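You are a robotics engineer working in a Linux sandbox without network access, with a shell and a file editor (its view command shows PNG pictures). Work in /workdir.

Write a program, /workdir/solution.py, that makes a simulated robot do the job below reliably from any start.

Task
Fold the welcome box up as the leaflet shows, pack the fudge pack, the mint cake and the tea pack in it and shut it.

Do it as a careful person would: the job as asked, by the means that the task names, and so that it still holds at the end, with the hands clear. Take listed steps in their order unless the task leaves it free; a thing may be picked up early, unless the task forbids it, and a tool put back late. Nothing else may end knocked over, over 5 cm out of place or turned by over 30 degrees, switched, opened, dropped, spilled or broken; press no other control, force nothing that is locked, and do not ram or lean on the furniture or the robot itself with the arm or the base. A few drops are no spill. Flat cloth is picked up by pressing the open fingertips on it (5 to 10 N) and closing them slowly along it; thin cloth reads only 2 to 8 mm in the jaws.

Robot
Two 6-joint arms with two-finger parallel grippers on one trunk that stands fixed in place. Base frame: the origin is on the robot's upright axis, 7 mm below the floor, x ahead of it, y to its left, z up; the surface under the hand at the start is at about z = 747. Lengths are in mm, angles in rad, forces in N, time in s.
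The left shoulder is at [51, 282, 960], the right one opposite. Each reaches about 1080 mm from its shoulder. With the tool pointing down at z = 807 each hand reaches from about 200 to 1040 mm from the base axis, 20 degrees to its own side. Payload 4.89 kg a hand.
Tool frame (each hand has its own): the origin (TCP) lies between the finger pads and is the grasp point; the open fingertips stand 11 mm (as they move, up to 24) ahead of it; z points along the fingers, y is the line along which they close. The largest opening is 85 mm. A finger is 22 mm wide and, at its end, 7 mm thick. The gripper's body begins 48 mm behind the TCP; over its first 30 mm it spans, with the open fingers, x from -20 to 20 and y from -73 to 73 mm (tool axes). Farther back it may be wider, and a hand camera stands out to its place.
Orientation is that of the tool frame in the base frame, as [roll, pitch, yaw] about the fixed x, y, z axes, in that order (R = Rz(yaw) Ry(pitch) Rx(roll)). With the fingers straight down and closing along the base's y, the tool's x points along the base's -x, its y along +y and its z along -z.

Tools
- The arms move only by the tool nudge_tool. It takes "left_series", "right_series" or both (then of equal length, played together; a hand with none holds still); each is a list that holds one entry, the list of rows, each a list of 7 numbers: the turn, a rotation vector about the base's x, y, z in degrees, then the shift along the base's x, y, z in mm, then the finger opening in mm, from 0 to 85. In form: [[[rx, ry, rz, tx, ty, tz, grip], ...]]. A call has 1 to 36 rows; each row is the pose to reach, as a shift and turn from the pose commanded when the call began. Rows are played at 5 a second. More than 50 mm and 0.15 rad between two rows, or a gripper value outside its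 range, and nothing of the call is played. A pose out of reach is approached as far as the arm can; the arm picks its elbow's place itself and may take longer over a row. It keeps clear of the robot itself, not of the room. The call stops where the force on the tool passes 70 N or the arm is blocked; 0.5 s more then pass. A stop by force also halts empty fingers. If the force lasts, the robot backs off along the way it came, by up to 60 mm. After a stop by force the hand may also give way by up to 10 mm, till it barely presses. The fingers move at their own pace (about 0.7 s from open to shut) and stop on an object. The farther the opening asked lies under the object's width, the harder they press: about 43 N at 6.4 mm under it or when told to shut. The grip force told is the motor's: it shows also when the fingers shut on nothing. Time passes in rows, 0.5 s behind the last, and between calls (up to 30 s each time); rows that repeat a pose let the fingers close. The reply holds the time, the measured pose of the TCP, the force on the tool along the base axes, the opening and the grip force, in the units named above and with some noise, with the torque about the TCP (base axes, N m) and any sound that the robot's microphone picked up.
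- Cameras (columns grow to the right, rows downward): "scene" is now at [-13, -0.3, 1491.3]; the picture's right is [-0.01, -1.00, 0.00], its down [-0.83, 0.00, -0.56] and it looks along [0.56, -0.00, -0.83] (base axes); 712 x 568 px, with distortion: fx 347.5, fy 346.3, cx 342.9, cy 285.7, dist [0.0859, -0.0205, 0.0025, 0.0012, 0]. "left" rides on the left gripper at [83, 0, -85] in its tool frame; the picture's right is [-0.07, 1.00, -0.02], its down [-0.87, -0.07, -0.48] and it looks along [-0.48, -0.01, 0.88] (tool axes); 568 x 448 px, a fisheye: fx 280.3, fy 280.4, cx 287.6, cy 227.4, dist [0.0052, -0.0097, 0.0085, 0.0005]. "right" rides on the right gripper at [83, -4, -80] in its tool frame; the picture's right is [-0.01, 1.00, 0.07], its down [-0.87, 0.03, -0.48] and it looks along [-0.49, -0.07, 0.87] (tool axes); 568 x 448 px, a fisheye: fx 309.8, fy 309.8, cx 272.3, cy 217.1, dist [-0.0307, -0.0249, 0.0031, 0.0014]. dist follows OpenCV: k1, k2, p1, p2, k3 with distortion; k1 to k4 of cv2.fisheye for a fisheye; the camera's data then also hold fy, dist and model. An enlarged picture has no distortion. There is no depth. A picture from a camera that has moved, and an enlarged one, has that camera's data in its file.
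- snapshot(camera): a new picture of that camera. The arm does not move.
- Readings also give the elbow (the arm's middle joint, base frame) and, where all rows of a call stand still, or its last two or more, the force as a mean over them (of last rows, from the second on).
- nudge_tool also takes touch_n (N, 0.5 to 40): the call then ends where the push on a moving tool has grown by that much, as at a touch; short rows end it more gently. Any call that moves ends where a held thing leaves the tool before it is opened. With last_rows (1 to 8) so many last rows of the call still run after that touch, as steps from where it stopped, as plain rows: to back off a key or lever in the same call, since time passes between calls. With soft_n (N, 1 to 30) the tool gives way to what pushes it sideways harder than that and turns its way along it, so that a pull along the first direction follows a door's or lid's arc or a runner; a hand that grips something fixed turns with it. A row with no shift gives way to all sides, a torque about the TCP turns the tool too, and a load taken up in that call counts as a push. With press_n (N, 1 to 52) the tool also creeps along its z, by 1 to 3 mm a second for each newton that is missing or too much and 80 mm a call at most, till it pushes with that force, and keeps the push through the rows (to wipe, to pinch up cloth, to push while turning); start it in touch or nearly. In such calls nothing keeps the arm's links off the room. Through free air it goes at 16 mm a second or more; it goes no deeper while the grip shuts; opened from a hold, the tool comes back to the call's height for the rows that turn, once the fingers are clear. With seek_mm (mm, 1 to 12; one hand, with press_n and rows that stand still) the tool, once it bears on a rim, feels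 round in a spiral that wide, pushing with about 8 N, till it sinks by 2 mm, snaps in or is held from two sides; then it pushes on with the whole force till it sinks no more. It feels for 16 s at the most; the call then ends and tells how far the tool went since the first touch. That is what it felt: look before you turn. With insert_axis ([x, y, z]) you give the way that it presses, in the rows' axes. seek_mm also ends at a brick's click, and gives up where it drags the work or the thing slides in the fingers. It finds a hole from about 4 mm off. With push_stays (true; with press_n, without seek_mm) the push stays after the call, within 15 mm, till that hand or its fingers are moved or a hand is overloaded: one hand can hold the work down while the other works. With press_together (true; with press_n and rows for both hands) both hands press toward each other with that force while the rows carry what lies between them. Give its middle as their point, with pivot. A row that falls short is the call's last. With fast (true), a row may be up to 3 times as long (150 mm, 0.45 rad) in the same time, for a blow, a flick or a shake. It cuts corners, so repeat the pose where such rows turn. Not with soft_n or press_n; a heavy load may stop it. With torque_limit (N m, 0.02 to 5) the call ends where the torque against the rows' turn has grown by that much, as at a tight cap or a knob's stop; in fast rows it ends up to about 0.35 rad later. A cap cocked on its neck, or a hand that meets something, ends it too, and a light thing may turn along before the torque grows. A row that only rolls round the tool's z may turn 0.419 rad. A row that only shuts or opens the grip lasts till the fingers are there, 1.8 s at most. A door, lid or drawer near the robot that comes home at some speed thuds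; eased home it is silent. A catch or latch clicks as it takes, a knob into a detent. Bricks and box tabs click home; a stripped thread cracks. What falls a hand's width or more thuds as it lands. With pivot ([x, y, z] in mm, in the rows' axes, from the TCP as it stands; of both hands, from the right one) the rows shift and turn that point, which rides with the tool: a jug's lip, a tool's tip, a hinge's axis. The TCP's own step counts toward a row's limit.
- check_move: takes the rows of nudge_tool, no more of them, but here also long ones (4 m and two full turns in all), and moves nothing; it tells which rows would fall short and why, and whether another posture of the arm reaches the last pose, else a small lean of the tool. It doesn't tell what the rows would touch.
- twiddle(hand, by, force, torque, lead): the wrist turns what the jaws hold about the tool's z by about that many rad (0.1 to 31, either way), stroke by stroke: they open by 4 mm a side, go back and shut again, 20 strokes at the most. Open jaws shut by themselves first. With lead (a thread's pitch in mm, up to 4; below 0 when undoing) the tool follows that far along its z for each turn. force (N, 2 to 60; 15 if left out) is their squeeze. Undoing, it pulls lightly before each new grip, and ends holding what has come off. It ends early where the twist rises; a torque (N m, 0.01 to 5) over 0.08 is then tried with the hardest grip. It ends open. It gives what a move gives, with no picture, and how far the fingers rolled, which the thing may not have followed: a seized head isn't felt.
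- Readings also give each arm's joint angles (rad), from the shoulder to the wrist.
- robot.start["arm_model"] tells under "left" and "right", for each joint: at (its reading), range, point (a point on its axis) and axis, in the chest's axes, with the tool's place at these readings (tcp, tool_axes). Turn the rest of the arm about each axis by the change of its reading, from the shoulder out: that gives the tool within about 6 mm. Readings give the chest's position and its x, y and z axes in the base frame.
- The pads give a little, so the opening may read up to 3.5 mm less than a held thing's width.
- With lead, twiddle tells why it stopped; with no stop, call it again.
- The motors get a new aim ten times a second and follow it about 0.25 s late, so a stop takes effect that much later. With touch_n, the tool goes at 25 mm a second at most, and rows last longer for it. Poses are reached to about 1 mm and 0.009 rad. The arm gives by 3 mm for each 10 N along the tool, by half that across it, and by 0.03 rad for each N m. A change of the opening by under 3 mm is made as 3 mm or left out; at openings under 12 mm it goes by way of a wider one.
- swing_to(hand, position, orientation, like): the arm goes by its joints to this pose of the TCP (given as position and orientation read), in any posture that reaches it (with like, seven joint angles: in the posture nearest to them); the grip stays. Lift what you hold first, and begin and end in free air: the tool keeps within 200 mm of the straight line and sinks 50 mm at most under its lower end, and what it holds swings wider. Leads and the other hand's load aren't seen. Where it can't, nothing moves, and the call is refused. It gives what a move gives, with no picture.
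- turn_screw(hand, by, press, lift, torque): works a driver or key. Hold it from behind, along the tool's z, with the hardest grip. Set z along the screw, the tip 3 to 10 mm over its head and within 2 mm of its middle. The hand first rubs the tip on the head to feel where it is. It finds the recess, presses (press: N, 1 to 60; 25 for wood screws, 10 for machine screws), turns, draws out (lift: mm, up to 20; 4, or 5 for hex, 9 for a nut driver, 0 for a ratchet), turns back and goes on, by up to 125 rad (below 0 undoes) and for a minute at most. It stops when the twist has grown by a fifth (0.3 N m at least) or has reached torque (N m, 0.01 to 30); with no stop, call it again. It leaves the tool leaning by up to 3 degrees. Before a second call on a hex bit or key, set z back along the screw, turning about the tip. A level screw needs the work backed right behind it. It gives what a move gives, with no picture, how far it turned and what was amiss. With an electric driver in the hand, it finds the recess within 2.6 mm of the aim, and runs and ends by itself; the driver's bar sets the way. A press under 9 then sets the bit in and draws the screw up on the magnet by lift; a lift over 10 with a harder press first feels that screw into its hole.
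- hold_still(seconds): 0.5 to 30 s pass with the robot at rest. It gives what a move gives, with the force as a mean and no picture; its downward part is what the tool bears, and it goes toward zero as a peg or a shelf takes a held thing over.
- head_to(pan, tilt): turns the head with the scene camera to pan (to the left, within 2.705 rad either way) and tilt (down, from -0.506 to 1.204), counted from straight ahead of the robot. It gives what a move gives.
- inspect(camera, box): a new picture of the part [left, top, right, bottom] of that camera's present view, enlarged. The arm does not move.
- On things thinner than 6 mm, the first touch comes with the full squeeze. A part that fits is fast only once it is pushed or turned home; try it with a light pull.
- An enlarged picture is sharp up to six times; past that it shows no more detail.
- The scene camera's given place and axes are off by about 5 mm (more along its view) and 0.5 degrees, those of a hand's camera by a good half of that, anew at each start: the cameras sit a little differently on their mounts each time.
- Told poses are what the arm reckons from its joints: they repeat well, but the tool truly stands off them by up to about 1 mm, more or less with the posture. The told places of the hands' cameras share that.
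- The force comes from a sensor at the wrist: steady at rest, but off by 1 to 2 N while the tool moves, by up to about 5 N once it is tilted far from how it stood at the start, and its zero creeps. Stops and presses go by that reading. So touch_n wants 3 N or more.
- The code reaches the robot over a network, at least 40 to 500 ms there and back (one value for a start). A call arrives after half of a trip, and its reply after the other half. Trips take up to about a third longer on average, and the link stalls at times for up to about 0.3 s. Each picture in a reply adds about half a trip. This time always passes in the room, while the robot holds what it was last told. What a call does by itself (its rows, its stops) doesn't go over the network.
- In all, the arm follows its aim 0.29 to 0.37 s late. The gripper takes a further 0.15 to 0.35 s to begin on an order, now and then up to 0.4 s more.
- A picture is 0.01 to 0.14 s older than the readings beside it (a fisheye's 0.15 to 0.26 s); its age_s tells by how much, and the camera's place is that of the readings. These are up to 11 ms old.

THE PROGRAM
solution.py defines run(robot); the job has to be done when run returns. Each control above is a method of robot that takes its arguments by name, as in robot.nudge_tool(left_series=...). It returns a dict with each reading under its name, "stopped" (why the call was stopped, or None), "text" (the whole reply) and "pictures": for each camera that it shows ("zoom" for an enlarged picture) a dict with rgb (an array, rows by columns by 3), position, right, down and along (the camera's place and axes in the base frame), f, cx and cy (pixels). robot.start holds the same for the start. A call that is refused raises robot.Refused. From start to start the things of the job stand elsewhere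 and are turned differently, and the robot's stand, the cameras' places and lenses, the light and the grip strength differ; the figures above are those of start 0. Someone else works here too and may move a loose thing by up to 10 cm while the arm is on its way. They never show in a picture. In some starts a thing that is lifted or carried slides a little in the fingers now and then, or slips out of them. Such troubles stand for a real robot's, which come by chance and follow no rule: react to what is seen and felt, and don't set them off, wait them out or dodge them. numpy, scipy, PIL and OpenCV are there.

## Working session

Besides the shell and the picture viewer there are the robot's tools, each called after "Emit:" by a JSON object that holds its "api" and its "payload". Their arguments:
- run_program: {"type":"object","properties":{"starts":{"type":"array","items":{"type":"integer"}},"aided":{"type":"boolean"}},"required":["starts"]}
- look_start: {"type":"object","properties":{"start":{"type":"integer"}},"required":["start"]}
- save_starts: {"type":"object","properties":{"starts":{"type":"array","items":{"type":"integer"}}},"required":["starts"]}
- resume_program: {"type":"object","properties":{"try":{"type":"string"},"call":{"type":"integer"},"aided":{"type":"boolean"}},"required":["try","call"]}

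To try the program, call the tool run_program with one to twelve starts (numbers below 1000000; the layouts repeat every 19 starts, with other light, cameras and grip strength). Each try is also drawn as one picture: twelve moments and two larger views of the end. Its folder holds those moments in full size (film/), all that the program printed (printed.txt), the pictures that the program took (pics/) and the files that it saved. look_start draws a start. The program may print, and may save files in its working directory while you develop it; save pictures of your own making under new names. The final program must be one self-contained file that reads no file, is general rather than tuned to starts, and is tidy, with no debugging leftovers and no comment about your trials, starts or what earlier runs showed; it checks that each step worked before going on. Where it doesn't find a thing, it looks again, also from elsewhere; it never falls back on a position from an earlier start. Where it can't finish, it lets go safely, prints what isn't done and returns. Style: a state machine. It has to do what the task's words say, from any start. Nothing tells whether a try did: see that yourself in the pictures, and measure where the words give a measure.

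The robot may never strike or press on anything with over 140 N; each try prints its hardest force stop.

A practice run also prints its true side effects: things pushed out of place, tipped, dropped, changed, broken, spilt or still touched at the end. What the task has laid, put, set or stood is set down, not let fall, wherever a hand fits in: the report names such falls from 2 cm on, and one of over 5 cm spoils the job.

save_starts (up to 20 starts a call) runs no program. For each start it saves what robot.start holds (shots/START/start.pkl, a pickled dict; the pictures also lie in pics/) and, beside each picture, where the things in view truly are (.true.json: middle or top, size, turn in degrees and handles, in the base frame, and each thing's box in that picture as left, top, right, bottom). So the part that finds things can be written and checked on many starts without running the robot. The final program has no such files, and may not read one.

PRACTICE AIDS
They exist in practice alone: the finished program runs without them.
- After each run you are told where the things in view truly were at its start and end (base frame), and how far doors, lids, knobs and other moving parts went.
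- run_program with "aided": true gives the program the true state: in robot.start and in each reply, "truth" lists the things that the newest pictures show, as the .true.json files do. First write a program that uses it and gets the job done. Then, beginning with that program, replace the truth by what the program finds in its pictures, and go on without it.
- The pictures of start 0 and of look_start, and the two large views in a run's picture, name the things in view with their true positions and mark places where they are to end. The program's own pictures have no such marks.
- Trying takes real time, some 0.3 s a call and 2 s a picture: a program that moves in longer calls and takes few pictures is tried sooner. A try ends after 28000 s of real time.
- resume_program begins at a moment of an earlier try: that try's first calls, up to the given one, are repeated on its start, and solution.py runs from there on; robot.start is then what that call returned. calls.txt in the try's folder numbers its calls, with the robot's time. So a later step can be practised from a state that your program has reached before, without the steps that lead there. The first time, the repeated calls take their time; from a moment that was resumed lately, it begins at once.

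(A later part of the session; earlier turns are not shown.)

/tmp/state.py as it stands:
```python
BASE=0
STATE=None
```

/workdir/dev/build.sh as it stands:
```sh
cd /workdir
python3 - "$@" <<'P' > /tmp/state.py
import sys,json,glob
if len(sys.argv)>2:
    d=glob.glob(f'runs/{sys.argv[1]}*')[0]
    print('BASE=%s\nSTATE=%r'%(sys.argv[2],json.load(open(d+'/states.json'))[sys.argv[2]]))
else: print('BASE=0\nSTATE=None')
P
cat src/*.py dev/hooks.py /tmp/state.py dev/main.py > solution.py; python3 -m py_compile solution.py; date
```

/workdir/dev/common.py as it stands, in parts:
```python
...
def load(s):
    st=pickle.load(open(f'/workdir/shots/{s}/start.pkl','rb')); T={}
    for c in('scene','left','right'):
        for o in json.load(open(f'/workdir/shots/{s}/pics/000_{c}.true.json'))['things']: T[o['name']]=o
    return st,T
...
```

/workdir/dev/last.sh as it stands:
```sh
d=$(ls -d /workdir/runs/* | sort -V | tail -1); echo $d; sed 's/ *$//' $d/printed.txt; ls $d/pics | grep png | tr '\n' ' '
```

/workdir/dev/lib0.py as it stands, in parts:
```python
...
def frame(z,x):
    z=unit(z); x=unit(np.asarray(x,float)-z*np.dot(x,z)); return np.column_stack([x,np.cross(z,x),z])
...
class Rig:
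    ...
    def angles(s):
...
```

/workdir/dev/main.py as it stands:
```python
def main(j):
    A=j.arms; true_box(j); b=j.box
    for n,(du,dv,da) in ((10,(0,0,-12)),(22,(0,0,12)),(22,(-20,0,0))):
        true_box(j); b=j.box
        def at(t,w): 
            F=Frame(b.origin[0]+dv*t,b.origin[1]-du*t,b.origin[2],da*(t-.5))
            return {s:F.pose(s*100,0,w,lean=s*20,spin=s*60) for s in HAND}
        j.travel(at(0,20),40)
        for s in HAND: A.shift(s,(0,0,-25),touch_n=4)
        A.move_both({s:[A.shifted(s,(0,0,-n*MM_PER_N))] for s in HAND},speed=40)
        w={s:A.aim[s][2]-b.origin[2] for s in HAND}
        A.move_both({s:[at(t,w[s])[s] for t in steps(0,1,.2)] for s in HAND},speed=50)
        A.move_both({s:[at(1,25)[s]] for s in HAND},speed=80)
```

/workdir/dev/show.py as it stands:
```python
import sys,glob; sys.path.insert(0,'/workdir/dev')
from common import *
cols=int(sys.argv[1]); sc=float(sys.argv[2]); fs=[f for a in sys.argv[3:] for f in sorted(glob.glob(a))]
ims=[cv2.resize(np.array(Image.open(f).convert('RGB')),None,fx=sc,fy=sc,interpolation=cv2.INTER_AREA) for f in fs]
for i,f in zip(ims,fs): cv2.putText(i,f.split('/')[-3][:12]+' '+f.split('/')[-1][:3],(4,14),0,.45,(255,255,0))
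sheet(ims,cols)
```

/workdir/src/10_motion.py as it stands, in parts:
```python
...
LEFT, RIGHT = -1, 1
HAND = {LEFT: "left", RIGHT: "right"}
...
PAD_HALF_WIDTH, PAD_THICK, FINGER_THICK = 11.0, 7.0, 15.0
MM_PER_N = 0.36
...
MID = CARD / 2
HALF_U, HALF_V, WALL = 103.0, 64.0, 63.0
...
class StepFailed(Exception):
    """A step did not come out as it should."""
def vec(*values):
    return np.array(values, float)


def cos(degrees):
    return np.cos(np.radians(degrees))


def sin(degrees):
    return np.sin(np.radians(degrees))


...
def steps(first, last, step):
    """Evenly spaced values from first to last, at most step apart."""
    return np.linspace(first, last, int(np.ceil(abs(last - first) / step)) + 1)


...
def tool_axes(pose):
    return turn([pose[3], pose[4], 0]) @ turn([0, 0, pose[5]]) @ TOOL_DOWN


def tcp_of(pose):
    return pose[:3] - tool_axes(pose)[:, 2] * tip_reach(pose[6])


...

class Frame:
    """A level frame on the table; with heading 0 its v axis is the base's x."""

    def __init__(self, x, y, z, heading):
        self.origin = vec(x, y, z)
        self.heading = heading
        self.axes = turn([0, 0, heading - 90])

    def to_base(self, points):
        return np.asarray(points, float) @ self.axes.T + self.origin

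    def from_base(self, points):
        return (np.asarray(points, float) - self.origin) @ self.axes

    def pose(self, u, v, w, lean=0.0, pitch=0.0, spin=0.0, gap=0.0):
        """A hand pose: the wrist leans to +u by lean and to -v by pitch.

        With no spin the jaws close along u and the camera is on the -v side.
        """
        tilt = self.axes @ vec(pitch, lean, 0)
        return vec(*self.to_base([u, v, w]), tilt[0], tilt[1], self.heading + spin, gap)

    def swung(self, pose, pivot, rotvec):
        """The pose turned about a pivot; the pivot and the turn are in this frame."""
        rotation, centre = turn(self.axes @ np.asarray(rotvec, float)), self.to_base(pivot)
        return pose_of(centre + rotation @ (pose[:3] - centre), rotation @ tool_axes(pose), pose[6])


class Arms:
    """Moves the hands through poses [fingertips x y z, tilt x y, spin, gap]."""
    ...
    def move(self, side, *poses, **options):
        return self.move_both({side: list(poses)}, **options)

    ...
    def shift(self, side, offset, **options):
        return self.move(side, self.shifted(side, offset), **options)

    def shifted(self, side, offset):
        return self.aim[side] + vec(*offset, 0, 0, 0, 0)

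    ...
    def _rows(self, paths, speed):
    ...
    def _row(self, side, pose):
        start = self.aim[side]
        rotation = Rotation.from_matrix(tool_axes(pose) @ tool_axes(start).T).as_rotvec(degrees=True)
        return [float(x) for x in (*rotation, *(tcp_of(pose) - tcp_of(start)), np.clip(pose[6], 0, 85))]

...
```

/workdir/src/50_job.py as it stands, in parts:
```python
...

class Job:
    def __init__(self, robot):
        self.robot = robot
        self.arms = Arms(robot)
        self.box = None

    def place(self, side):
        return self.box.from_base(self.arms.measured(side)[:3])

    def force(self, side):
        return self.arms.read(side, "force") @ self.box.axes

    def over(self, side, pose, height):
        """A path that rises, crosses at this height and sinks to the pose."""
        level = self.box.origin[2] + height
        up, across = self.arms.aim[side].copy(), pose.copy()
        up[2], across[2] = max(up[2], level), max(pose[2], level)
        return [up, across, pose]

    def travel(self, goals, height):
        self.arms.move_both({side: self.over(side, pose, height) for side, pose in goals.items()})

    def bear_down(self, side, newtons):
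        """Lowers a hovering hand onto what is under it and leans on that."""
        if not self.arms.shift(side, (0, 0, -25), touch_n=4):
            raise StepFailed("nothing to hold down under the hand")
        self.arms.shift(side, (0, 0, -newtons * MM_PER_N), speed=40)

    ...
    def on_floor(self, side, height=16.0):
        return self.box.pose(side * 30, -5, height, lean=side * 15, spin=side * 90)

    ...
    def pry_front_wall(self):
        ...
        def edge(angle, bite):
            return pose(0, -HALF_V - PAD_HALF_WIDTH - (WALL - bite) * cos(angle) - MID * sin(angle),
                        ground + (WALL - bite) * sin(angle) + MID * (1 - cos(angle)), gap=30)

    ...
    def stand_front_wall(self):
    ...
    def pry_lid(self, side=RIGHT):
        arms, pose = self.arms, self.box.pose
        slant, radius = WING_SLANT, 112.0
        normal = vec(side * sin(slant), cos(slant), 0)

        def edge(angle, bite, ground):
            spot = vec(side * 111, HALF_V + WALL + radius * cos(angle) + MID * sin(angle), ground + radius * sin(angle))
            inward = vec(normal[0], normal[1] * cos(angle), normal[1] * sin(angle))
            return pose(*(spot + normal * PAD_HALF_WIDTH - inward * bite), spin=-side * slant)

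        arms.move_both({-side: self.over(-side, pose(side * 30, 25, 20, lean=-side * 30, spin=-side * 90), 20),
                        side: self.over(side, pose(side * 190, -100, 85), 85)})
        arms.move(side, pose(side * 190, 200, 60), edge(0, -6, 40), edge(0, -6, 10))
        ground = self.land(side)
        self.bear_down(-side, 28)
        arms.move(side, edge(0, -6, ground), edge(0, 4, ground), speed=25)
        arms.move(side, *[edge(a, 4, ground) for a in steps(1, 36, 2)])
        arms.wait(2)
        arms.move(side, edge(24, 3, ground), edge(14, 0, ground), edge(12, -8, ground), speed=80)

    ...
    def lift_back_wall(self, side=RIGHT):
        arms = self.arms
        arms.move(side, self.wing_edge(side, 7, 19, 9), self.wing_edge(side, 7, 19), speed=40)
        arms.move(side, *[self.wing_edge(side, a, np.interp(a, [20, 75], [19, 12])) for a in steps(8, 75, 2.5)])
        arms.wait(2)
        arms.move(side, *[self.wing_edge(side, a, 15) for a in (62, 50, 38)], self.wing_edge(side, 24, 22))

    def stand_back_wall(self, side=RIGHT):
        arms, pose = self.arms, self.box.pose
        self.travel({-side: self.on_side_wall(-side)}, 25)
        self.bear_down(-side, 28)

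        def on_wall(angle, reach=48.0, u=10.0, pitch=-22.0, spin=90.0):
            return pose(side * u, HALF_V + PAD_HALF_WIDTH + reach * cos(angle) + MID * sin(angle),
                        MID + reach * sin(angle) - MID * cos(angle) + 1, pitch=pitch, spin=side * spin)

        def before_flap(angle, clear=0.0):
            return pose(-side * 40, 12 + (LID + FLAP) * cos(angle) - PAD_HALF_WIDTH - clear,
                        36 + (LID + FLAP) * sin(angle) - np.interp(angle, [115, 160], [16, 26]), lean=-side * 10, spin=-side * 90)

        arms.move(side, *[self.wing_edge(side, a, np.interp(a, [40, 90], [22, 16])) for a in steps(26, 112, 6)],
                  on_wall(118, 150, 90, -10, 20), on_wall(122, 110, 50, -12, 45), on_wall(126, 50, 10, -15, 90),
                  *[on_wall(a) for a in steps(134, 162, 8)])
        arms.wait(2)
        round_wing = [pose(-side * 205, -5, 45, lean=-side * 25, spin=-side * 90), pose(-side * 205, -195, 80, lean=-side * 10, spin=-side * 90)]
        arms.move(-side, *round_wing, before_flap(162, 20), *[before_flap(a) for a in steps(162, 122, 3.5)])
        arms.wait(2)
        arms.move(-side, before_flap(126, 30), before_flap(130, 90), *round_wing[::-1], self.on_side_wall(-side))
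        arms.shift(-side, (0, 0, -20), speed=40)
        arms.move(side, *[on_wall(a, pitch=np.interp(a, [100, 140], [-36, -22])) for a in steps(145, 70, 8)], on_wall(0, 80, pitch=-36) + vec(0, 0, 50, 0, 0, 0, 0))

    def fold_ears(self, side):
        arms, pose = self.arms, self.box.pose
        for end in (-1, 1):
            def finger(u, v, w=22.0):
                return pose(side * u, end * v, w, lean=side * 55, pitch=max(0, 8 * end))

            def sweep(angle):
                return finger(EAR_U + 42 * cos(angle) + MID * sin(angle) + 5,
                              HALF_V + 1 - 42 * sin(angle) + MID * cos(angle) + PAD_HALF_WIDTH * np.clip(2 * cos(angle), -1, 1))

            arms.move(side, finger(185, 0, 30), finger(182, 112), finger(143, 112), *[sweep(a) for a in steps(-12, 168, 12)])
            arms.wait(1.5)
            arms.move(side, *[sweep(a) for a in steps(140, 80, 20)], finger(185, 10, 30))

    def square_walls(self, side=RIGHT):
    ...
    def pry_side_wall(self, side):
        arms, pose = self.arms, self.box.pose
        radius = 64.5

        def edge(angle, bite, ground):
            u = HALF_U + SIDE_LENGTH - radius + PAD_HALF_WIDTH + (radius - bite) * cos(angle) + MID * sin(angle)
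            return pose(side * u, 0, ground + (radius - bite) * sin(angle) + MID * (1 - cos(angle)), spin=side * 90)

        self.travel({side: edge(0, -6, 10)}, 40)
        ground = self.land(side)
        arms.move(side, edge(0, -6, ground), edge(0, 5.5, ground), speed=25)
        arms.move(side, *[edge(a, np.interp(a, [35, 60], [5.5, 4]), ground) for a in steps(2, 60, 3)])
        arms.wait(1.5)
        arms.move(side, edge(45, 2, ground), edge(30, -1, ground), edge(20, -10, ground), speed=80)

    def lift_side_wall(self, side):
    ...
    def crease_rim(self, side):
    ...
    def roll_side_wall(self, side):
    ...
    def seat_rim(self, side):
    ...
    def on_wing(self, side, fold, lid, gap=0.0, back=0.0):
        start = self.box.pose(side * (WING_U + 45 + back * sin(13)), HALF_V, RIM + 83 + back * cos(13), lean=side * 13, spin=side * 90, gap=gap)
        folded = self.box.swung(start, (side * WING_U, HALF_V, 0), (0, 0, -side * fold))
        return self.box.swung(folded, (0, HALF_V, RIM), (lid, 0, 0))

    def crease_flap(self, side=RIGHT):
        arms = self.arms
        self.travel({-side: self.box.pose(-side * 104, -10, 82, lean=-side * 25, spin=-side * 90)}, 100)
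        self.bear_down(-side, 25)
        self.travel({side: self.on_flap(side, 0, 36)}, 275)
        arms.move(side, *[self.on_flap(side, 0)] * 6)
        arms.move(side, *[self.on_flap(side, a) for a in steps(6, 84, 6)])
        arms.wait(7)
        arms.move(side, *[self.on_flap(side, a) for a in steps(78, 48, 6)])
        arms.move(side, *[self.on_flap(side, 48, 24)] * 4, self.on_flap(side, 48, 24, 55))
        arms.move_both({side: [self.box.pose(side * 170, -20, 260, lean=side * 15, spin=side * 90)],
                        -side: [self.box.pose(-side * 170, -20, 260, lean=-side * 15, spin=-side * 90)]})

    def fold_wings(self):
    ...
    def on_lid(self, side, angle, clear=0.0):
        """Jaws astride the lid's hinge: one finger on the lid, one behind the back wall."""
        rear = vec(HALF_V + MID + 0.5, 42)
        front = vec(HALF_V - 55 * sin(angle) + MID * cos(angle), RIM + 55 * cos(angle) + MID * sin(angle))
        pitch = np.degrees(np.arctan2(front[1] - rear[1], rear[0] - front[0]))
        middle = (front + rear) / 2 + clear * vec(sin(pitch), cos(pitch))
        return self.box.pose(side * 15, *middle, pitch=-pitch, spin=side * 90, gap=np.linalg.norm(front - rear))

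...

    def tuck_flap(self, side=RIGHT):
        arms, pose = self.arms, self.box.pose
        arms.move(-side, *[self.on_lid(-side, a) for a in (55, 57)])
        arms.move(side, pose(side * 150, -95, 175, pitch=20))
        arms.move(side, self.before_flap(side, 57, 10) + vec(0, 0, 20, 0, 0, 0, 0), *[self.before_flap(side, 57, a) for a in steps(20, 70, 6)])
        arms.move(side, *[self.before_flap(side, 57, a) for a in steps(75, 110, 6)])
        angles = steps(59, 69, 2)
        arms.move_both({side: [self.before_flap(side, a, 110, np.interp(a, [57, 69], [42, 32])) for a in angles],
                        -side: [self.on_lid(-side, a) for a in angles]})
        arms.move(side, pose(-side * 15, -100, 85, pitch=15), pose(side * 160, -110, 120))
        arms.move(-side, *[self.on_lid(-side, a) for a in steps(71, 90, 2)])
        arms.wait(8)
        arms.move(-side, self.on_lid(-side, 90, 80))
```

```bash
cd /workdir
cat > dev/kin.py <<'E'
import sys; sys.path.insert(0,'/workdir/dev')
from common import *
from scipy.spatial.transform import Rotation as R
st,_=load(0); M=st['arm_model']; CH=np.array(st['chest position'])
def rot(a,t):
    K=np.array([[0,-a[2],a[1]],[a[2],0,-a[0]],[-a[1],a[0],0]]); return np.eye(3)+np.sin(t)*K+(1-np.cos(t))*K@K
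def fk(h,q):
    m=M[h]; Rm=np.eye(3); t=CH.copy(); pts=[]; ax=[]
    for i in range(7):
        p=np.array(m['point'][i]); a=np.array(m['axis'][i],float); pts.append(Rm@p+t); ax.append(Rm@a)
        r=rot(a,q[i]-m['at'][i]); t=Rm@(p-r@p)+t; Rm=Rm@r
    return Rm@np.array(m['tcp'])+t,Rm@np.array(m['tool_axes']).T,np.array(pts),np.array(ax)
J=[0,1,3,4,5,6]
def ik(h,q,p,A):
    q=q.copy()
    for _ in range(30):
        t,B,pts,ax=fk(h,q); e=np.r_[(p-t)/300,R.from_matrix(A@B.T).as_rotvec()]
        if np.abs(e).max()<1e-3: break
        Jm=np.vstack([np.cross(ax[J],t-pts[J]).T/300,ax[J].T]); d=np.linalg.solve(Jm.T@Jm+1e-3*np.eye(6),Jm.T@e); q[J]+=d*min(1,.3/np.abs(d).max()); q[3]=max(q[3],.035)
    return q,np.abs(e).max()*300
Q0={h:np.array(st[h+'_joint angles']) for h in('left','right')}
if __name__=='__main__':
    np.set_printoptions(precision=1,suppress=True)
    for h in Q0: print(*fk(h,Q0[h]),sep='\n')
E
python3 dev/kin.py
```

```text
[675.9 246.3 995.8]
[[-1. -0. -0.]
 [-0.  1. -0.]
 [ 0. -0. -1.]]
[[  60.   419.8  959.9]
 [  51.3  282.1  959.9]
 [  51.3  282.1  959.9]
 [ 211.8  403.2 1356.6]
 [ 584.6  379.8 1238.1]
 [ 576.6  252.9 1238.1]
 [ 676.2  246.5 1137.9]]
[[ 0.   0.  -1. ]
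 [ 0.1  1.   0. ]
 [ 0.   0.   0. ]
 [ 0.1  1.  -0. ]
 [-0.1 -1.   0. ]
 [ 1.  -0.1 -0. ]
 [ 0.   0.   1. ]]
[ 574.4 -350.3 1044.6]
[[-1. -0.  0.]
 [-0.  1. -0.]
 [-0. -0. -1.]]
[[  60.  -420.2  959.9]
 [  77.4 -283.3  959.9]
 [  77.4 -283.3  959.9]
 [  82.4 -416.  1384.3]
 [ 459.  -463.7 1286.6]
 [ 474.9 -337.7 1286.6]
 [ 574.2 -350.2 1186.6]]
[[ 0.   0.   1. ]
 [ 0.1  1.   0. ]
 [ 0.   0.   0. ]
 [ 0.1  1.   0. ]
 [-0.1 -1.   0. ]
 [-1.   0.1 -0. ]
 [ 0.  -0.  -1. ]]
```

```bash
cd /workdir && grep -h -i -E "reach|blocked|stopped|force on" runs/0[0-4]*/printed.txt | sed 's/ *$//' | cut -c1-330 | sort | uniq | awk 'NR%1==0' | grep -v "every row is in reach" | head -12; grep -h "left the tool" runs/*/printed.txt | head -2 | cut -c1-300
```

```text
    raise StepFailed(stopped)
111 310s roll_side_wall l(-89,0,14.6) F(1,1,2) @529,-22,732,10,t0 Linner=56 Louter=90 Ltop=99 stopped in row 13 (left hand): the held thing left the tool; the commanded pose is now the measured one
32 90s travel l(-190,0,75.0) F(0,1,0)  stopped in row 3 (left hand): the held thing left the tool; the commanded pose is now the measured one
33 94s bend_lid_back l(-206,-126,45.4) F(-1,1,4)  left hand out of reach, approached as far as the arm can: row 1 (row 1: the arm would meet the robot's body; short by 38.0 mm and 0.0 rad)
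67 160s roll_side_wall r(126,-0,68.0) F(1,-0,1) @526,-8,732,9,t0 Rinner=71 Router=60 Rtop=6 stopped in row 3 (right hand): the held thing left the tool; the commanded pose is now the measured one
76 224s roll_side_wall r(93,2,51.8) F(-2,-1,5) g42.3/4 @527,-9,732,10,t0 RBe=89 RFe=89 Rinner=62 Router=88 Rtop=83 stops so far: 1, the hardest at 70 N stopped in row 2 (left hand): the force on the tool passed its limit at 70 N (the readings are from after the stop); the commanded pose is now the measured one
76 226s roll_side_wall r(85,0,40.5) F(0,-0,0) @527,-19,732,10,t0 Rinner=37 Rtop=81 stopped in row 5 (right hand): the held thing left the tool; the commanded pose is now the measured one
76 228s roll_side_wall r(88,0,14.9) F(-1,0,1) RBe=90 Rinner=55 Router=90 Rtop=99 stopped in row 13 (right hand): the held thing left the tool; the commanded pose is now the measured one
78 182s roll_side_wall l(54,4,40.4) F(-3,-2,10) @532,-23,732,9,t0 RBe=91 RFe=91 Rinner=102 Rtop=20 stops so far: 1, the hardest at 82 N stopped in row 4 (left hand): the force on the tool passed its limit at 82 N (the readings are from after the stop); the commanded pose is now the measured one
79 195s roll_side_wall r(100,-1,90.1) F(-0,0,1) RBe=88 Rinner=75 Router=73 Rtop=3 stopped in row 2 (right hand): the held thing left the tool; the commanded pose is now the measured one
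<run_path>.StepFailed: stopped in row 2 (left hand): the force on the tool passed its limit at 70 N (the readings are from after the stop); the commanded pose is now the measured one
<run_path>.StepFailed: stopped in row 2 (right hand): the held thing left the tool; the commanded pose is now the measured one
32 90s travel l(-190,0,75.0) F(0,1,0)  stopped in row 3 (left hand): the held thing left the tool; the commanded pose is now the measured one
<run_path>.StepFailed: stopped in row 3 (left hand): the held thing left the tool; the commanded pose is now the measured one
```

```bash
cd /workdir && cp src/50_job.py dev/old_50_job.py && git init -q 2>/dev/null; python3 - <<'E'
import re
s=open('src/50_job.py').read()
def rep(a,b):
    global s
    assert s.count(a)==1,(a,s.count(a)); s=s.replace(a,b)
rep('''class Job:
    def __init__(self, robot):
        self.robot = robot
        self.arms = Arms(robot)
        self.box = None
''','''class Folding:
    """The hands' moves on a box that stands at a known place."""

    def __init__(self, arms, box):
        self.arms = arms
        self.box = box
''')
rep('''    def force(self, side):
        return self.arms.read(side, "force") @ self.box.axes

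''','')
rep('''    def bear_down(self, side, newtons):''','''    def withdraw(self, height=95.0):
        """Lifts both hands and takes them out of the head camera's view."""
        paths = {}
        for side in HAND:
            u, v, w = self.box.from_base(self.arms.aim[side][:3])
            up = self.arms.shifted(side, (0, 0, max(height - w, 0)))
            out = up + vec(*self.box.axes[:, 0] * side * max(225 - side * u, 0), 0, 0, 0, 0)
            paths[side] = [up, out, rest_pose(side, self.box.origin[2])]
        self.arms.move_both(paths)

    def slide(self, track, span, twist):
        """Presses two fingertips on the flat card and takes it through the frames of the track."""
        def fingers(frame, side, height):
            return Frame(*frame.origin, frame.heading + twist).pose(side * span, 0, height, lean=side * 20, spin=side * 60)

        arms = self.arms
        self.travel({side: fingers(self.box, side, 20) for side in HAND}, 90)
        for side in HAND:
            if not arms.shift(side, (0, 0, -25), touch_n=4):
                raise StepFailed("no card under the hand")
        height = {side: arms.aim[side][2] - self.box.origin[2] - 18 * MM_PER_N for side in HAND}
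        arms.move_both({side: [fingers(frame, side, height[side]) for frame in [self.box, self.box, *track]] for side in HAND}, speed=60)
        arms.move_both({side: [fingers(track[-1], side, 25)] for side in HAND}, speed=80)
        self.box = track[-1]
        self.withdraw()

    def bear_down(self, side, newtons):''')
rep("height, lean=side * 15, spin=side * 90)","height, lean=side * 15, pitch=6, spin=side * 90)")
rep('''        arms.move_both({-side: self.over(-side, pose(side * 30, 25, 20, lean=-side * 30, spin=-side * 90), 20),
                        side: self.over(side, pose(side * 190, -100, 85), 85)})
        arms.move(side, pose(side * 190, 200, 60), edge(0, -6, 40), edge(0, -6, 10))
''','''        self.travel({-side: pose(side * 30, 25, 20, lean=-side * 30, spin=-side * 90), side: edge(0, -6, 10)}, 80)
''')
rep('''    def fold_ears(self, side):
        arms, pose = self.arms, self.box.pose
''','''    def hold_floor(self, holder, other_pose, newtons):
        """One hand comes in from its side and leans on the floor; the other waits."""
        gate = self.box.pose(holder * 225, -10, 110, lean=holder * 15, pitch=6, spin=holder * 90)
        self.arms.move_both({holder: [gate, self.on_floor(holder, 90), self.on_floor(holder)],
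                             -holder: self.over(-holder, other_pose, 110)[1:]})
        self.bear_down(holder, newtons)

    def fold_ears(self, side):
        arms, pose = self.arms, self.box.pose
        self.hold_floor(-side, pose(side * 200, 0, 50, lean=side * 55), 22)
''')
rep('''        self.travel({side: edge(0, -6, 10)}, 40)
''','''        self.hold_floor(-side, edge(0, -6, 10), 33)
''')
rep('''        self.travel({-side: self.box.pose(-side * 104, -10, 82, lean=-side * 25, spin=-side * 90)}, 100)
''','''        arms.move(-side, self.box.pose(-side * 225, -20, 130, lean=-side * 25, spin=-side * 90))
        self.travel({-side: self.box.pose(-side * 104, -10, 82, lean=-side * 25, spin=-side * 90)}, 100)
''')
rep('''+ vec(0, 0, 50, 0, 0, 0, 0))
''','''+ vec(0, 0, 50, 0, 0, 0, 0))
        self.withdraw(60)
''')
s+='''
    def press_lid(self, side=RIGHT):
        arms, pose = self.arms, self.box.pose
        self.travel({side: pose(0, -48, 95)}, 130)
        arms.move(side, pose(0, -48, 63.5), touch_n=12)
        arms.wait(6)
        arms.move(side, pose(0, -48, 95), speed=60)
        self.withdraw()
'''
open('src/50_folding.py','w').write(s)
s=open('src/10_motion.py').read()
rep('''class Frame:''','''def rest_pose(side, table):
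    return vec(420, -side * 400, table + 300, 0, 0, side * 45, 0)


class Frame:''')
open('src/10_motion.py','w').write(s)
E
rm src/50_job.py
cat > dev/reach.py <<'E'
import sys; sys.path.insert(0,'/workdir/dev')
from kin import *
exec(open('/workdir/src/10_motion.py').read()); exec(open('/workdir/src/50_folding.py').read())
class Fake(Arms):
    def __init__(s,z): s.aim={k:rest_pose(k,z) for k in HAND}; s.log=[]
    def measured(s,side): return s.aim[side]
    def wait(s,t): pass
    def read(s,*a): return 0
    def move_both(s,paths,speed=220,**o):
        for r in s._rows(paths,400): s.aim.update(r); s.log+=list(r.items())
        if 'touch_n' in o:
            for k in paths: s.aim[k]=s.aim[k]+vec(0,0,14,0,0,0,0)
        return 'touch_n' in o
ST={'front':lambda f:(f.pry_front_wall(),f.stand_front_wall(),f.withdraw()),
'prylid':lambda f:(f.pry_lid(),f.lift_back_wall()),
'back':lambda f:(f.stand_back_wall()),
'ears':lambda f:(f.fold_ears(RIGHT),f.withdraw(),f.fold_ears(LEFT),f.withdraw()),
'square':lambda f:(f.square_walls()),
'side':lambda f:[(f.pry_side_wall(s),f.lift_side_wall(s),f.crease_rim(s),f.roll_side_wall(s),f.seat_rim(s),f.withdraw()) for s in HAND],
'flap':lambda f:f.crease_flap(),
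'lid':lambda f:(f.fold_wings(),f.tuck_flap(),f.withdraw())}
def test(name,x,y,hd,z=740):
    a=Fake(z); b=Frame(x,y,z,hd); ST[name](Folding(a,b)); q=dict(Q0); worst=0; elb=9; near=999; back=-999; j6=0; low=999; w1=[9,-9]
    for side,p in a.log:
        h=HAND[side]; q[h],e=ik(h,q[h],tcp_of(p),tool_axes(p)); worst=max(worst,e); elb=min(elb,q[h][3]); j6=max(j6,abs(q[h][6])); w1=[min(w1[0],q[h][4]),max(w1[1],q[h][4])]
        t,A,pts,ax=fk(h,q[h]); w=np.array([pts[4],pts[5],t-A[:,2]*242]); near=min(near,w[:,0].min()); L=b.from_base(w); low=min(low,L[:,2].min())
        L2=b.from_base([p[:3],t+A@[83,0,-85],t+A@[-60,0,-146],t+A@[0,60,-64],t+A@[0,-60,-64]])
        back=max(back,(L[:,1]-.7*L[:,2]+73).max(),(L2[:,1]-.7*L2[:,2]+20).max())
    return '%3.0f e%.1f n%3.0f b%3.0f l%3.0f j%.1f'%(worst,elb,near,back,low,j6)
if __name__=='__main__':
    for n in sys.argv[1:] or ST:
        for x in (390,480,560,620,680): print('%7s'%n,x,' | '.join(test(n,x,0,h) for h in(-15,0,15)))
E
time python3 dev/reach.py
```

```text
  front 390   0 e2.1 n123 b 81 l196 j2.1 |   0 e2.1 n168 b 81 l176 j2.0 |   0 e2.1 n181 b 81 l158 j1.8
  front 480   0 e1.9 n207 b 81 l199 j2.1 |   0 e2.0 n257 b 81 l180 j1.9 |   0 e2.0 n262 b 81 l161 j1.6
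  front 560   0 e1.7 n285 b 81 l199 j2.1 |   0 e1.8 n285 b 81 l182 j1.8 |   0 e1.8 n285 b 81 l163 j1.6
  front 620   0 e1.5 n285 b 81 l199 j2.1 |   0 e1.7 n285 b 81 l184 j1.8 |   0 e1.7 n285 b 81 l165 j1.5
  front 680   0 e1.2 n285 b 81 l199 j2.0 |   0 e1.5 n285 b 81 l185 j1.8 |   0 e1.5 n285 b 81 l166 j1.5
 prylid 390   0 e1.8 n285 b277 l215 j1.4 |   0 e1.6 n285 b277 l202 j1.1 |   0 e1.4 n285 b277 l190 j1.1
 prylid 480   0 e1.6 n285 b277 l219 j1.4 |   0 e1.3 n285 b277 l205 j1.1 |   0 e1.1 n285 b277 l193 j1.1
 prylid 560   0 e1.3 n285 b277 l222 j1.5 |   0 e1.0 n285 b277 l208 j1.2 |   0 e0.7 n285 b277 l195 j1.1
 prylid 620   0 e1.0 n285 b277 l224 j1.5 |   0 e0.7 n285 b277 l209 j1.2 |   0 e0.1 n285 b277 l196 j1.1
 prylid 680   0 e0.7 n285 b277 l225 j1.6 |  83 e0.0 n285 b277 l210 j1.3 | 231 e0.0 n285 b277 l 29 j1.1
   back 390   0 e1.4 n134 b214 l213 j2.1 |   0 e1.2 n 97 b214 l213 j1.9 |   0 e1.0 n 58 b214 l194 j1.7
   back 480   0 e1.1 n216 b214 l213 j2.1 |   0 e0.8 n186 b214 l213 j1.8 |   0 e0.5 n137 b214 l194 j1.6
   back 560   0 e0.6 n285 b214 l213 j2.0 |  63 e0.0 n265 b245 l179 j1.8 | 624 e0.0 n213 b294 l-418 j1.6
   back 620 117 e0.0 n285 b279 l105 j2.0 | 855 e0.0 n197 b318 l-516 j1.8 | 774 e0.0 n181 b287 l-438 j1.7
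   back 680 850 e0.0 n224 b327 l-466 j2.0 | 918 e0.0 n236 b263 l-540 j1.8 | 851 e0.0 n153 b251 l-556 j1.7
   ears 390   3 e2.1 n 33 b117 l119 j1.8 |   0 e2.1 n143 b117 l150 j1.6 |   3 e2.1 n 33 b117 l119 j1.8
   ears 480   0 e1.8 n130 b117 l120 j1.8 |   0 e2.1 n239 b117 l151 j1.6 |   0 e1.8 n130 b117 l120 j1.8
   ears 560   0 e1.6 n219 b117 l120 j1.8 |   0 e1.9 n285 b117 l151 j1.6 |   0 e1.6 n219 b117 l121 j1.8
   ears 620   0 e1.4 n284 b117 l121 j1.8 |   0 e1.7 n285 b117 l151 j1.6 |   0 e1.4 n284 b117 l121 j1.8
   ears 680   0 e1.1 n285 b117 l121 j1.8 |   0 e1.5 n285 b117 l151 j1.6 |   0 e1.1 n285 b117 l121 j1.8
 square 390   0 e1.5 n172 b194 l260 j1.4 |   0 e1.3 n194 b194 l260 j1.5 |   0 e1.2 n219 b194 l260 j1.7
 square 480   0 e1.2 n254 b194 l260 j1.4 |   0 e1.0 n279 b194 l260 j1.5 |   0 e0.8 n303 b194 l260 j1.7
 square 560   0 e0.9 n304 b194 l260 j1.4 |   0 e0.5 n321 b194 l260 j1.5 |  77 e0.0 n341 b240 l138 j1.7
 square 620   0 e0.4 n312 b194 l260 j1.4 | 872 e0.0 n203 b210 l-512 j1.5 | 838 e0.0 n164 b279 l-528 j1.7
 square 680 791 e0.0 n213 b210 l-411 j1.4 | 893 e0.0 n217 b286 l-551 j1.5 | 875 e0.0 n202 b251 l-538 j1.7
   side 390   0 e2.1 n155 b 22 l186 j2.1 |   0 e2.1 n250 b 22 l216 j1.9 |   0 e2.1 n155 b 22 l186 j2.1
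   side 480   0 e2.0 n255 b 22 l186 j2.0 |   0 e2.0 n285 b 22 l216 j1.8 |   0 e2.0 n255 b 22 l187 j2.0
   side 560   0 e1.8 n285 b 22 l187 j2.0 |   0 e1.8 n285 b 22 l216 j1.8 |   0 e1.8 n285 b 22 l187 j2.0
   side 620   0 e1.6 n284 b 22 l187 j2.0 |   0 e1.7 n285 b 22 l216 j1.8 |   0 e1.6 n285 b 22 l187 j2.0
   side 680   0 e1.4 n285 b 22 l187 j2.0 |   0 e1.5 n285 b 22 l216 j1.7 |   0 e1.4 n285 b 22 l187 j2.0
   flap 390   0 e1.7 n150 b-26 l126 j2.0 |   0 e1.6 n153 b-26 l121 j1.8 |   0 e1.6 n163 b-26 l120 j1.7
   flap 480   0 e1.5 n237 b-26 l122 j2.0 |   0 e1.4 n237 b-26 l120 j1.7 |   0 e1.4 n247 b-26 l120 j1.7
   flap 560   0 e1.3 n285 b-26 l121 j1.9 |   0 e1.2 n285 b-26 l120 j1.7 |   0 e1.2 n285 b-26 l119 j1.7
   flap 620   0 e1.1 n285 b-26 l121 j1.9 |   0 e1.0 n285 b-26 l120 j1.7 |   0 e1.0 n285 b-26 l119 j1.8
   flap 680   0 e0.8 n285 b-26 l120 j1.9 |   0 e0.8 n285 b-26 l120 j1.7 |   0 e0.7 n285 b-26 l119 j1.8
    lid 390   0 e1.1 n 30 b174 l104 j1.6 |   0 e1.3 n 50 b174 l117 j1.5 |   0 e1.5 n 37 b174 l104 j1.6
    lid 480   0 e0.7 n106 b174 l103 j1.7 |   0 e0.9 n134 b174 l109 j1.5 |   0 e1.1 n116 b174 l103 j1.7
    lid 560 477 e0.0 n180 b178 l 10 j1.7 |   0 e0.3 n212 b174 l106 j1.5 |   0 e0.7 n192 b174 l102 j1.7
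    lid 620 798 e0.0 n144 b255 l-427 j1.7 | 776 e0.0 n247 b257 l-535 j1.5 |  11 e0.0 n250 b184 l102 j1.7
    lid 680 851 e0.0 n135 b208 l-564 j1.7 | 841 e0.0 n183 b261 l-548 j1.5 | 851 e0.0 n217 b287 l-556 j1.7
real	0m17.003s
user	0m16.956s
sys	0m0.067s
```

```bash
cd /workdir && cat > dev/ed.py <<'E'
class F:
    def __init__(s,p): s.p='/workdir/'+p; s.t=open(s.p).read()
    def rep(s,a,b):
        assert s.t.count(a)==1,(a,s.t.count(a)); s.t=s.t.replace(a,b); open(s.p,'w').write(s.t); return s
    def fn(s,name,new):
        "replace a def (method or function) by name"
        import re
        m=re.search(r'^( *)def %s\(.*?(?=^\1(?:def |class |@)|^(?:def|class) |\Z)'%name,s.t,re.S|re.M); assert m,name
        old=m.group(0); tail=old[len(old.rstrip('\n')):]
        s.t=s.t[:m.start()]+(new.strip('\n')+tail if new else '')+s.t[m.end():]; open(s.p,'w').write(s.t); return s
E
python3 - <<'E'
import sys; sys.path.insert(0,'dev')
from ed import F
f=F('src/50_folding.py')
f.rep('''        arms.move(side, *[on_wall(a, pitch=np.interp(a, [100, 140], [-36, -22])) for a in steps(145, 70, 8)], on_wall(0, 80, pitch=-36) + vec(0, 0, 50, 0, 0, 0, 0))
        self.withdraw(60)
''','''        arms.move(side, *[on_wall(a, pitch=np.interp(a, [100, 140], [-36, -22])) for a in steps(145, 105, 8)],
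                  self.behind_box(side, 30, 100), self.behind_box(side, 215, 100))
        self.withdraw(60)

    def behind_box(self, side, u, v):
        upright = self.box.pose(side * u, v, 45, lean=side * 30, spin=side * 90)
        return self.box.swung(upright, (side * u, v, 45), (-38, 0, 0))
''')
f.fn('square_walls','''
    def square_front_wall(self, side=RIGHT):
        arms, pose = self.arms, self.box.pose
        self.travel({side: pose(side * 70, -110, 45)}, 100)
        arms.move(side, *[pose(side * 70, -(HALF_V + MID + PAD_HALF_WIDTH - 2), 45)] * 2, speed=50)
        arms.move(side, pose(side * 70, -110, 45), pose(side * 130, -110, 80), pose(side * 225, 20, 60, spin=side * 90))

    def square_back_wall(self, side=RIGHT):
        arms = self.arms
        arms.move(side, self.behind_box(side, 215, 102), self.behind_box(side, 30, 102))
        arms.move(side, *[self.behind_box(side, 30, 72.5)] * 2, speed=50)
        arms.move(side, self.behind_box(side, 30, 100), self.behind_box(side, 215, 100))
''')
f.rep('''        return self.box.pose(side * 15, *middle, pitch=-pitch, spin=side * 90, gap=np.linalg.norm(front - rear))''',
'''        tips = vec(side * 15, *middle)
        leaning = self.box.pose(*tips, lean=side * 28, spin=side * 90, gap=np.linalg.norm(front - rear))
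        return self.box.swung(leaning, tips, (-pitch, 0, 0))''')
f.rep("middle = (front + rear) / 2 + clear * vec(","middle = (front + rear) / 2 + (clear + PAD_HALF_WIDTH * sin(28)) * vec(")
f.fn('fold_wings','''
    def fold_wings(self, side=RIGHT):
        """Both hands fold the wings and lower the lid; the hand of this side then keeps it down."""
        arms, pose = self.arms, self.box.pose

        def both(states):
            arms.move_both({hand: [self.on_wing(hand, *state) for state in states] for hand in HAND})

        both([(0, 0, 36, 110), (0, 0, 36)])
        both([(0, 0)] * 6)
        both([(a, 0) for a in steps(6, 96, 6)])
        arms.wait(1)
        both([(96, a) for a in steps(4, 52, 4)])
        arms.wait(3)
        let_go = [(92, 52, 16)] * 4 + [(92, 52, 16, 40)]
        arms.move(side, *[self.on_wing(side, *state) for state in let_go], pose(side * 170, -70, 120, pitch=45),
                  pose(side * 160, 75, 125, lean=side * 15, pitch=-30, spin=side * 90, gap=70),
                  self.on_lid(side, 52, 30), self.on_lid(side, 52, 8), self.on_lid(side, 52))
        arms.move(-side, *[self.on_wing(-side, *state) for state in let_go], pose(-side * 165, -80, 110, pitch=50))
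''')
f.rep("def tuck_flap(self, side=RIGHT):","def tuck_flap(self, side=LEFT):")
f.rep("        arms.move(-side, self.on_lid(-side, 90, 80))","        arms.move(-side, self.on_lid(-side, 90, 15))\n        self.withdraw(130)")
r=F('dev/reach.py')
r.rep("(f.square_walls())","(f.square_front_wall(),f.square_back_wall())").rep("f.tuck_flap(),f.withdraw()","f.tuck_flap()").rep("(390,480,560,620,680)","(480,560,600,640,680)")
E
python3 dev/reach.py back square lid
```

```text
   back 480   0 e1.4 n216 b212 l213 j2.1 |   0 e1.2 n186 b212 l213 j1.8 |   0 e1.1 n137 b212 l194 j1.8
   back 560   0 e1.1 n285 b212 l213 j2.0 |   0 e0.9 n265 b212 l213 j1.8 |   0 e0.7 n213 b212 l195 j1.8
   back 600   0 e0.9 n285 b212 l213 j2.0 |   0 e0.7 n285 b212 l213 j1.8 |   0 e0.4 n251 b212 l195 j1.8
   back 640   0 e0.7 n285 b212 l213 j2.0 |   0 e0.3 n285 b212 l213 j1.8 | 437 e0.0 n285 b261 l-263 j1.8
   back 680   0 e0.3 n285 b212 l213 j2.0 | 660 e0.0 n285 b234 l-420 j1.8 | 835 e0.0 n192 b239 l-511 j1.8
 square 480   0 e1.7 n254 b169 l227 j1.5 |   0 e1.4 n279 b169 l227 j1.7 |   0 e1.2 n285 b169 l227 j1.8
 square 560   0 e1.4 n285 b169 l227 j1.5 |   0 e1.1 n285 b169 l227 j1.6 |   0 e0.8 n285 b169 l227 j1.8
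 square 600   0 e1.3 n285 b169 l227 j1.5 |   0 e0.9 n285 b169 l227 j1.6 |   0 e0.4 n285 b169 l227 j1.8
 square 640   0 e1.1 n285 b169 l227 j1.5 |   0 e0.7 n285 b169 l227 j1.6 | 517 e0.0 n285 b261 l-334 j1.8
 square 680   0 e0.9 n285 b169 l227 j1.5 |   0 e0.2 n285 b168 l227 j1.6 | 857 e0.0 n215 b238 l-471 j1.8
    lid 480   0 e1.6 n116 b163 l103 j1.7 |   0 e1.3 n134 b163 l109 j1.7 |   0 e1.0 n106 b163 l103 j1.9
    lid 560   0 e1.3 n192 b163 l102 j1.7 |   0 e0.9 n212 b163 l106 j1.7 |   0 e0.5 n180 b163 l102 j1.8
    lid 600   0 e1.1 n230 b163 l102 j1.7 |   0 e0.7 n251 b163 l105 j1.7 |  77 e0.0 n219 b215 l102 j1.8
    lid 640   0 e0.9 n270 b163 l102 j1.7 |   0 e0.3 n285 b163 l105 j1.7 | 765 e0.0 n258 b240 l-485 j1.8
    lid 680   0 e0.6 n285 b163 l102 j1.7 | 547 e0.0 n285 b285 l-336 j1.7 | 873 e0.0 n158 b216 l-564 j1.8
```

```bash
cd /workdir && { sed -n '/^class Fake/,/^.lid.:/p' dev/reach.py; cat <<'E'
def main(j):
    A=j.arms; z=740; A.move_both({s:[rest_pose(s,z)] for s in HAND}); raw=j.robot._r; why=set()
    for name in ST:
        if name in('prylid','square'): continue
        for x in (380,420,460,500):
            out=[]
            for y,hd in((0,-15),(0,0),(0,15),(90,0),(-90,0)):
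                a=Fake(z); b=Frame(x,y,z,hd); ST[name](Folding(a,b)); bad=[]
                for side in HAND:
                    ps=[p for s,p in a.log if s==side][::2]
                    for k in range(0,len(ps),24):
                        t=raw.check_move(**{HAND[side]+'_series':[[A._row(side,p) for p in ps[k:k+24]]]})['text']
                        if 'every row is in reach' not in t:
                            m=re.search(r'rows? (\d+)',t); bad.append('%s%s%s'%(HAND[side][0],b.from_base(ps[k+int(m.group(1))-1][:3]).astype(int),re.findall(r'short by (\d+)',t)[:1])); why.add(re.sub(r'[\d.,-]+ ?','',t)[:200])
                out.append(' '.join(bad[:2]) or 'ok')
            print(name,x,' | '.join(out))
            if all(o=='ok' for o in out): break
    print(*list(why)[:5],sep='\n')
E
} > dev/main.py
cat > src/60_job.py <<'E'


class Job:
    def __init__(self, robot):
        self.robot = robot
        self.arms = Arms(robot)
        self.box = None
E
sh dev/build.sh
```

```text
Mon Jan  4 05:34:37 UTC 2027
```

Emit:
{"api": "run_program", "payload": {"starts": [9], "aided": true}}

```text
start 9: the program ran to its end; ended at 120 s after 496 calls; force stops 0; side effects: none; picture: runs/056_start9/film.png
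truly, at the start (base frame, mm): welcome box middle [569.0, 29.0, 741.0], turned -72.0 degrees; fudge pack middle [664.0, 336.0, 751.0], turned 121.0 degrees; welcome box inside top [573.0, 31.0, 743.0], turned -72.0 degrees; mint cake middle [638.0, -319.0, 748.0], turned -121.0 degrees; tea pack middle [874.0, -237.0, 752.0], turned 68.0 degrees; welcome box right inner wall middle [634.0, -165.0, 741.0], turned to 0.0 degrees (shut 90.0, open 0.0); welcome box left back ear middle [618.0, 181.0, 741.0], turned to 0.0 degrees (shut 90.0, open 0.0); welcome box left lid wing middle [714.0, 199.0, 741.0], turned to 0.0 degrees (shut 90.0, open 0.0); welcome box left inner wall middle [505.0, 223.0, 741.0], turned to 0.0 degrees (shut 90.0, open 0.0); welcome box left wall top middle [516.0, 190.0, 741.0], turned to 0.0 degrees (shut 90.0, open 0.0); welcome box right wall top middle [623.0, -132.0, 741.0], turned to 0.0 degrees (shut 90.0, open 0.0); welcome box left outer wall middle [527.0, 157.0, 741.0], turned to 0.0 degrees (shut 90.0, open 0.0); welcome box right outer wall middle [612.0, -99.0, 741.0], turned to 0.0 degrees (shut 90.0, open 0.0); welcome box back wall middle [660.0, 59.0, 741.0], turned to -0.0 degrees (shut 90.0, open 0.0); welcome box lid middle [749.0, 89.0, 741.0], turned to -0.0 degrees (shut 90.0, open 0.0); welcome box right back ear middle [699.0, -63.0, 741.0], turned to 0.0 degrees (shut 90.0, open 0.0)
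truly, at the end (base frame, mm): welcome box middle [569.0, 29.0, 741.0], turned -72.0 degrees; fudge pack middle [664.0, 336.0, 751.0], turned 121.0 degrees; welcome box inside top [573.0, 31.0, 743.0], turned -72.0 degrees; mint cake middle [638.0, -319.0, 748.0], turned -121.0 degrees; tea pack middle [874.0, -237.0, 752.0], turned 68.0 degrees; welcome box left inner wall middle [505.0, 223.0, 741.0], turned to 0.0 degrees (shut 90.0, open 0.0); welcome box left wall top middle [516.0, 190.0, 741.0], turned to 0.0 degrees (shut 90.0, open 0.0); welcome box left outer wall middle [527.0, 157.0, 741.0], turned to 0.0 degrees (shut 90.0, open 0.0); welcome box left front ear middle [439.0, 122.0, 741.0], turned to -0.0 degrees (shut 90.0, open 0.0); welcome box right front ear middle [520.0, -122.0, 741.0], turned to -0.0 degrees (shut 90.0, open 0.0); welcome box left back ear middle [618.0, 181.0, 741.0], turned to 0.0 degrees (shut 90.0, open 0.0)
truly, parts that move: welcome box right inner wall turns from 90 (shut) to 0 (open) degrees: 0 at the start, 0 to 0 on the way, 0 at the end; welcome box left back ear turns from 90 (shut) to 0 (open) degrees: 0 at the start, 0 to 0 on the way, 0 at the end; welcome box left lid wing turns from 90 (shut) to 0 (open) degrees: 0 at the start, 0 to 0 on the way, 0 at the end; welcome box left inner wall turns from 90 (shut) to 0 (open) degrees: 0 at the start, 0 to 0 on the way, 0 at the end; welcome box left wall top turns from 90 (shut) to 0 (open) degrees: 0 at the start, 0 to 0 on the way, 0 at the end; welcome box right wall top turns from 90 (shut) to 0 (open) degrees: 0 at the start, 0 to 0 on the way, 0 at the end; welcome box left outer wall turns from 90 (shut) to 0 (open) degrees: 0 at the start, 0 to 0 on the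 way, 0 at the end; welcome box right outer wall turns from 90 (shut) to 0 (open) degrees: 0 at the start, 0 to 0 on the way, 0 at the end
```

```bash
cd /workdir && sh dev/last.sh
```

```text
/workdir/runs/056_start9
1 2s _run_module_as_main
front 380 ok | ok | ok | ok | ok
back 380 ok | l[-205 -131   68]['28'] | l[-140   -4   20]['30'] | l[-204 -131   68]['62'] | ok
back 420 ok | ok | l[-205 -131   68]['58'] | l[-204 -131   68]['8'] | ok
back 460 ok | ok | ok | l[-205 -195   80]['15'] | ok
back 500 ok | ok | ok | ok | ok
ears 380 r[199   0 110]['43'] r[146  68  22]['40'] | l[-182 -112   22]['64'] r[183 -55  26]['8'] | l[-213   10  124]['20'] l[-182 -112   22]['177'] | l[-182 -112   22]['37'] r[ 143 -112   22]['63'] | l[-182 -112   22]['53'] r[ 143 -112   22]['52']
ears 420 r[199   0 110]['12'] r[185  10  30]['80'] | l[-182 -112   22]['23'] r[ 143 -112   22]['29'] | l[-200    0   90]['29'] l[-182 -112   22]['130'] | ok | l[-182 -112   22]['13'] r[ 143 -112   22]['14']
ears 460 r[183 -56  26]['47'] r[185  10  95]['65'] | ok | l[-182 -112   22]['99'] l[-185   10   62]['12'] | ok | ok
ears 500 r[ 143 -112   22]['62'] | ok | l[-182 -112   22]['72'] | ok | ok
side 380 r[234   0  24]['12'] | ok | l[-234    0   24]['12'] l[-188    0   81]['12'] | ok | ok
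side 420 r[234   0  24]['3'] | ok | l[-234    0   24]['3'] | ok | ok
side 460 ok | ok | ok | ok | ok
flap 380 ok | ok | ok | ok | ok
lid 380 l[-87 -28  80]['6'] l[-90 -29  80]['169'] | l[-90 -65  97]['180'] r[ 90 -65  97]['180'] | r[ 87 -28  80]['6'] r[ 90 -29  80]['169'] | l[-87 -27  86]['4'] l[-90 -65  97]['167'] | r[ 87 -27  86]['4'] r[ 90 -65  97]['167']
lid 420 l[-87 -28  80]['6'] l[-90 -29  80]['145'] | l[-90 -29  80]['3'] l[-90 -65  97]['152'] | r[ 87 -28  80]['6'] r[ 90 -29  80]['144'] | l[-90 -29  80]['5'] l[-90 -65  97]['153'] | r[ 90 -29  80]['5'] r[ 90 -65  97]['153']
lid 460 l[-87 -28  80]['4'] l[-90 -29  80]['9'] | l[-90 -29  80]['5'] r[ 90 -29  80]['5'] | r[ 87 -28  80]['4'] r[ 90 -29  80]['9'] | l[-90 -29  80]['6'] l[-90 -65  97]['138'] | r[ 90 -29  80]['6'] r[ 90 -65  97]['138']
lid 500 ok | ok | ok | l[-90 -29  80]['3'] l[-90 -65  97]['121'] | r[ 90 -65  97]['121']
right hand would fall short: row (row : the arm would meet the robot's body; short by mm and rad; no clear posture reaches the last pose from here; it does with the tool turned by [] rad about the bas
left hand would fall short: row (row : the arm would meet the robot's body; short by mm and rad; no clear posture reaches the last pose from here; it does with the tool turned by [] rad about the base
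left hand would fall short: row (row : the arm would meet the robot's body; short by mm and rad; another posture of the arm reaches the last pose)
right hand would fall short: row (row : the arm would meet the robot's body; short by mm and rad; another posture of the arm reaches the last pose)

000_left.png 000_right.png 000_scene.png 
```

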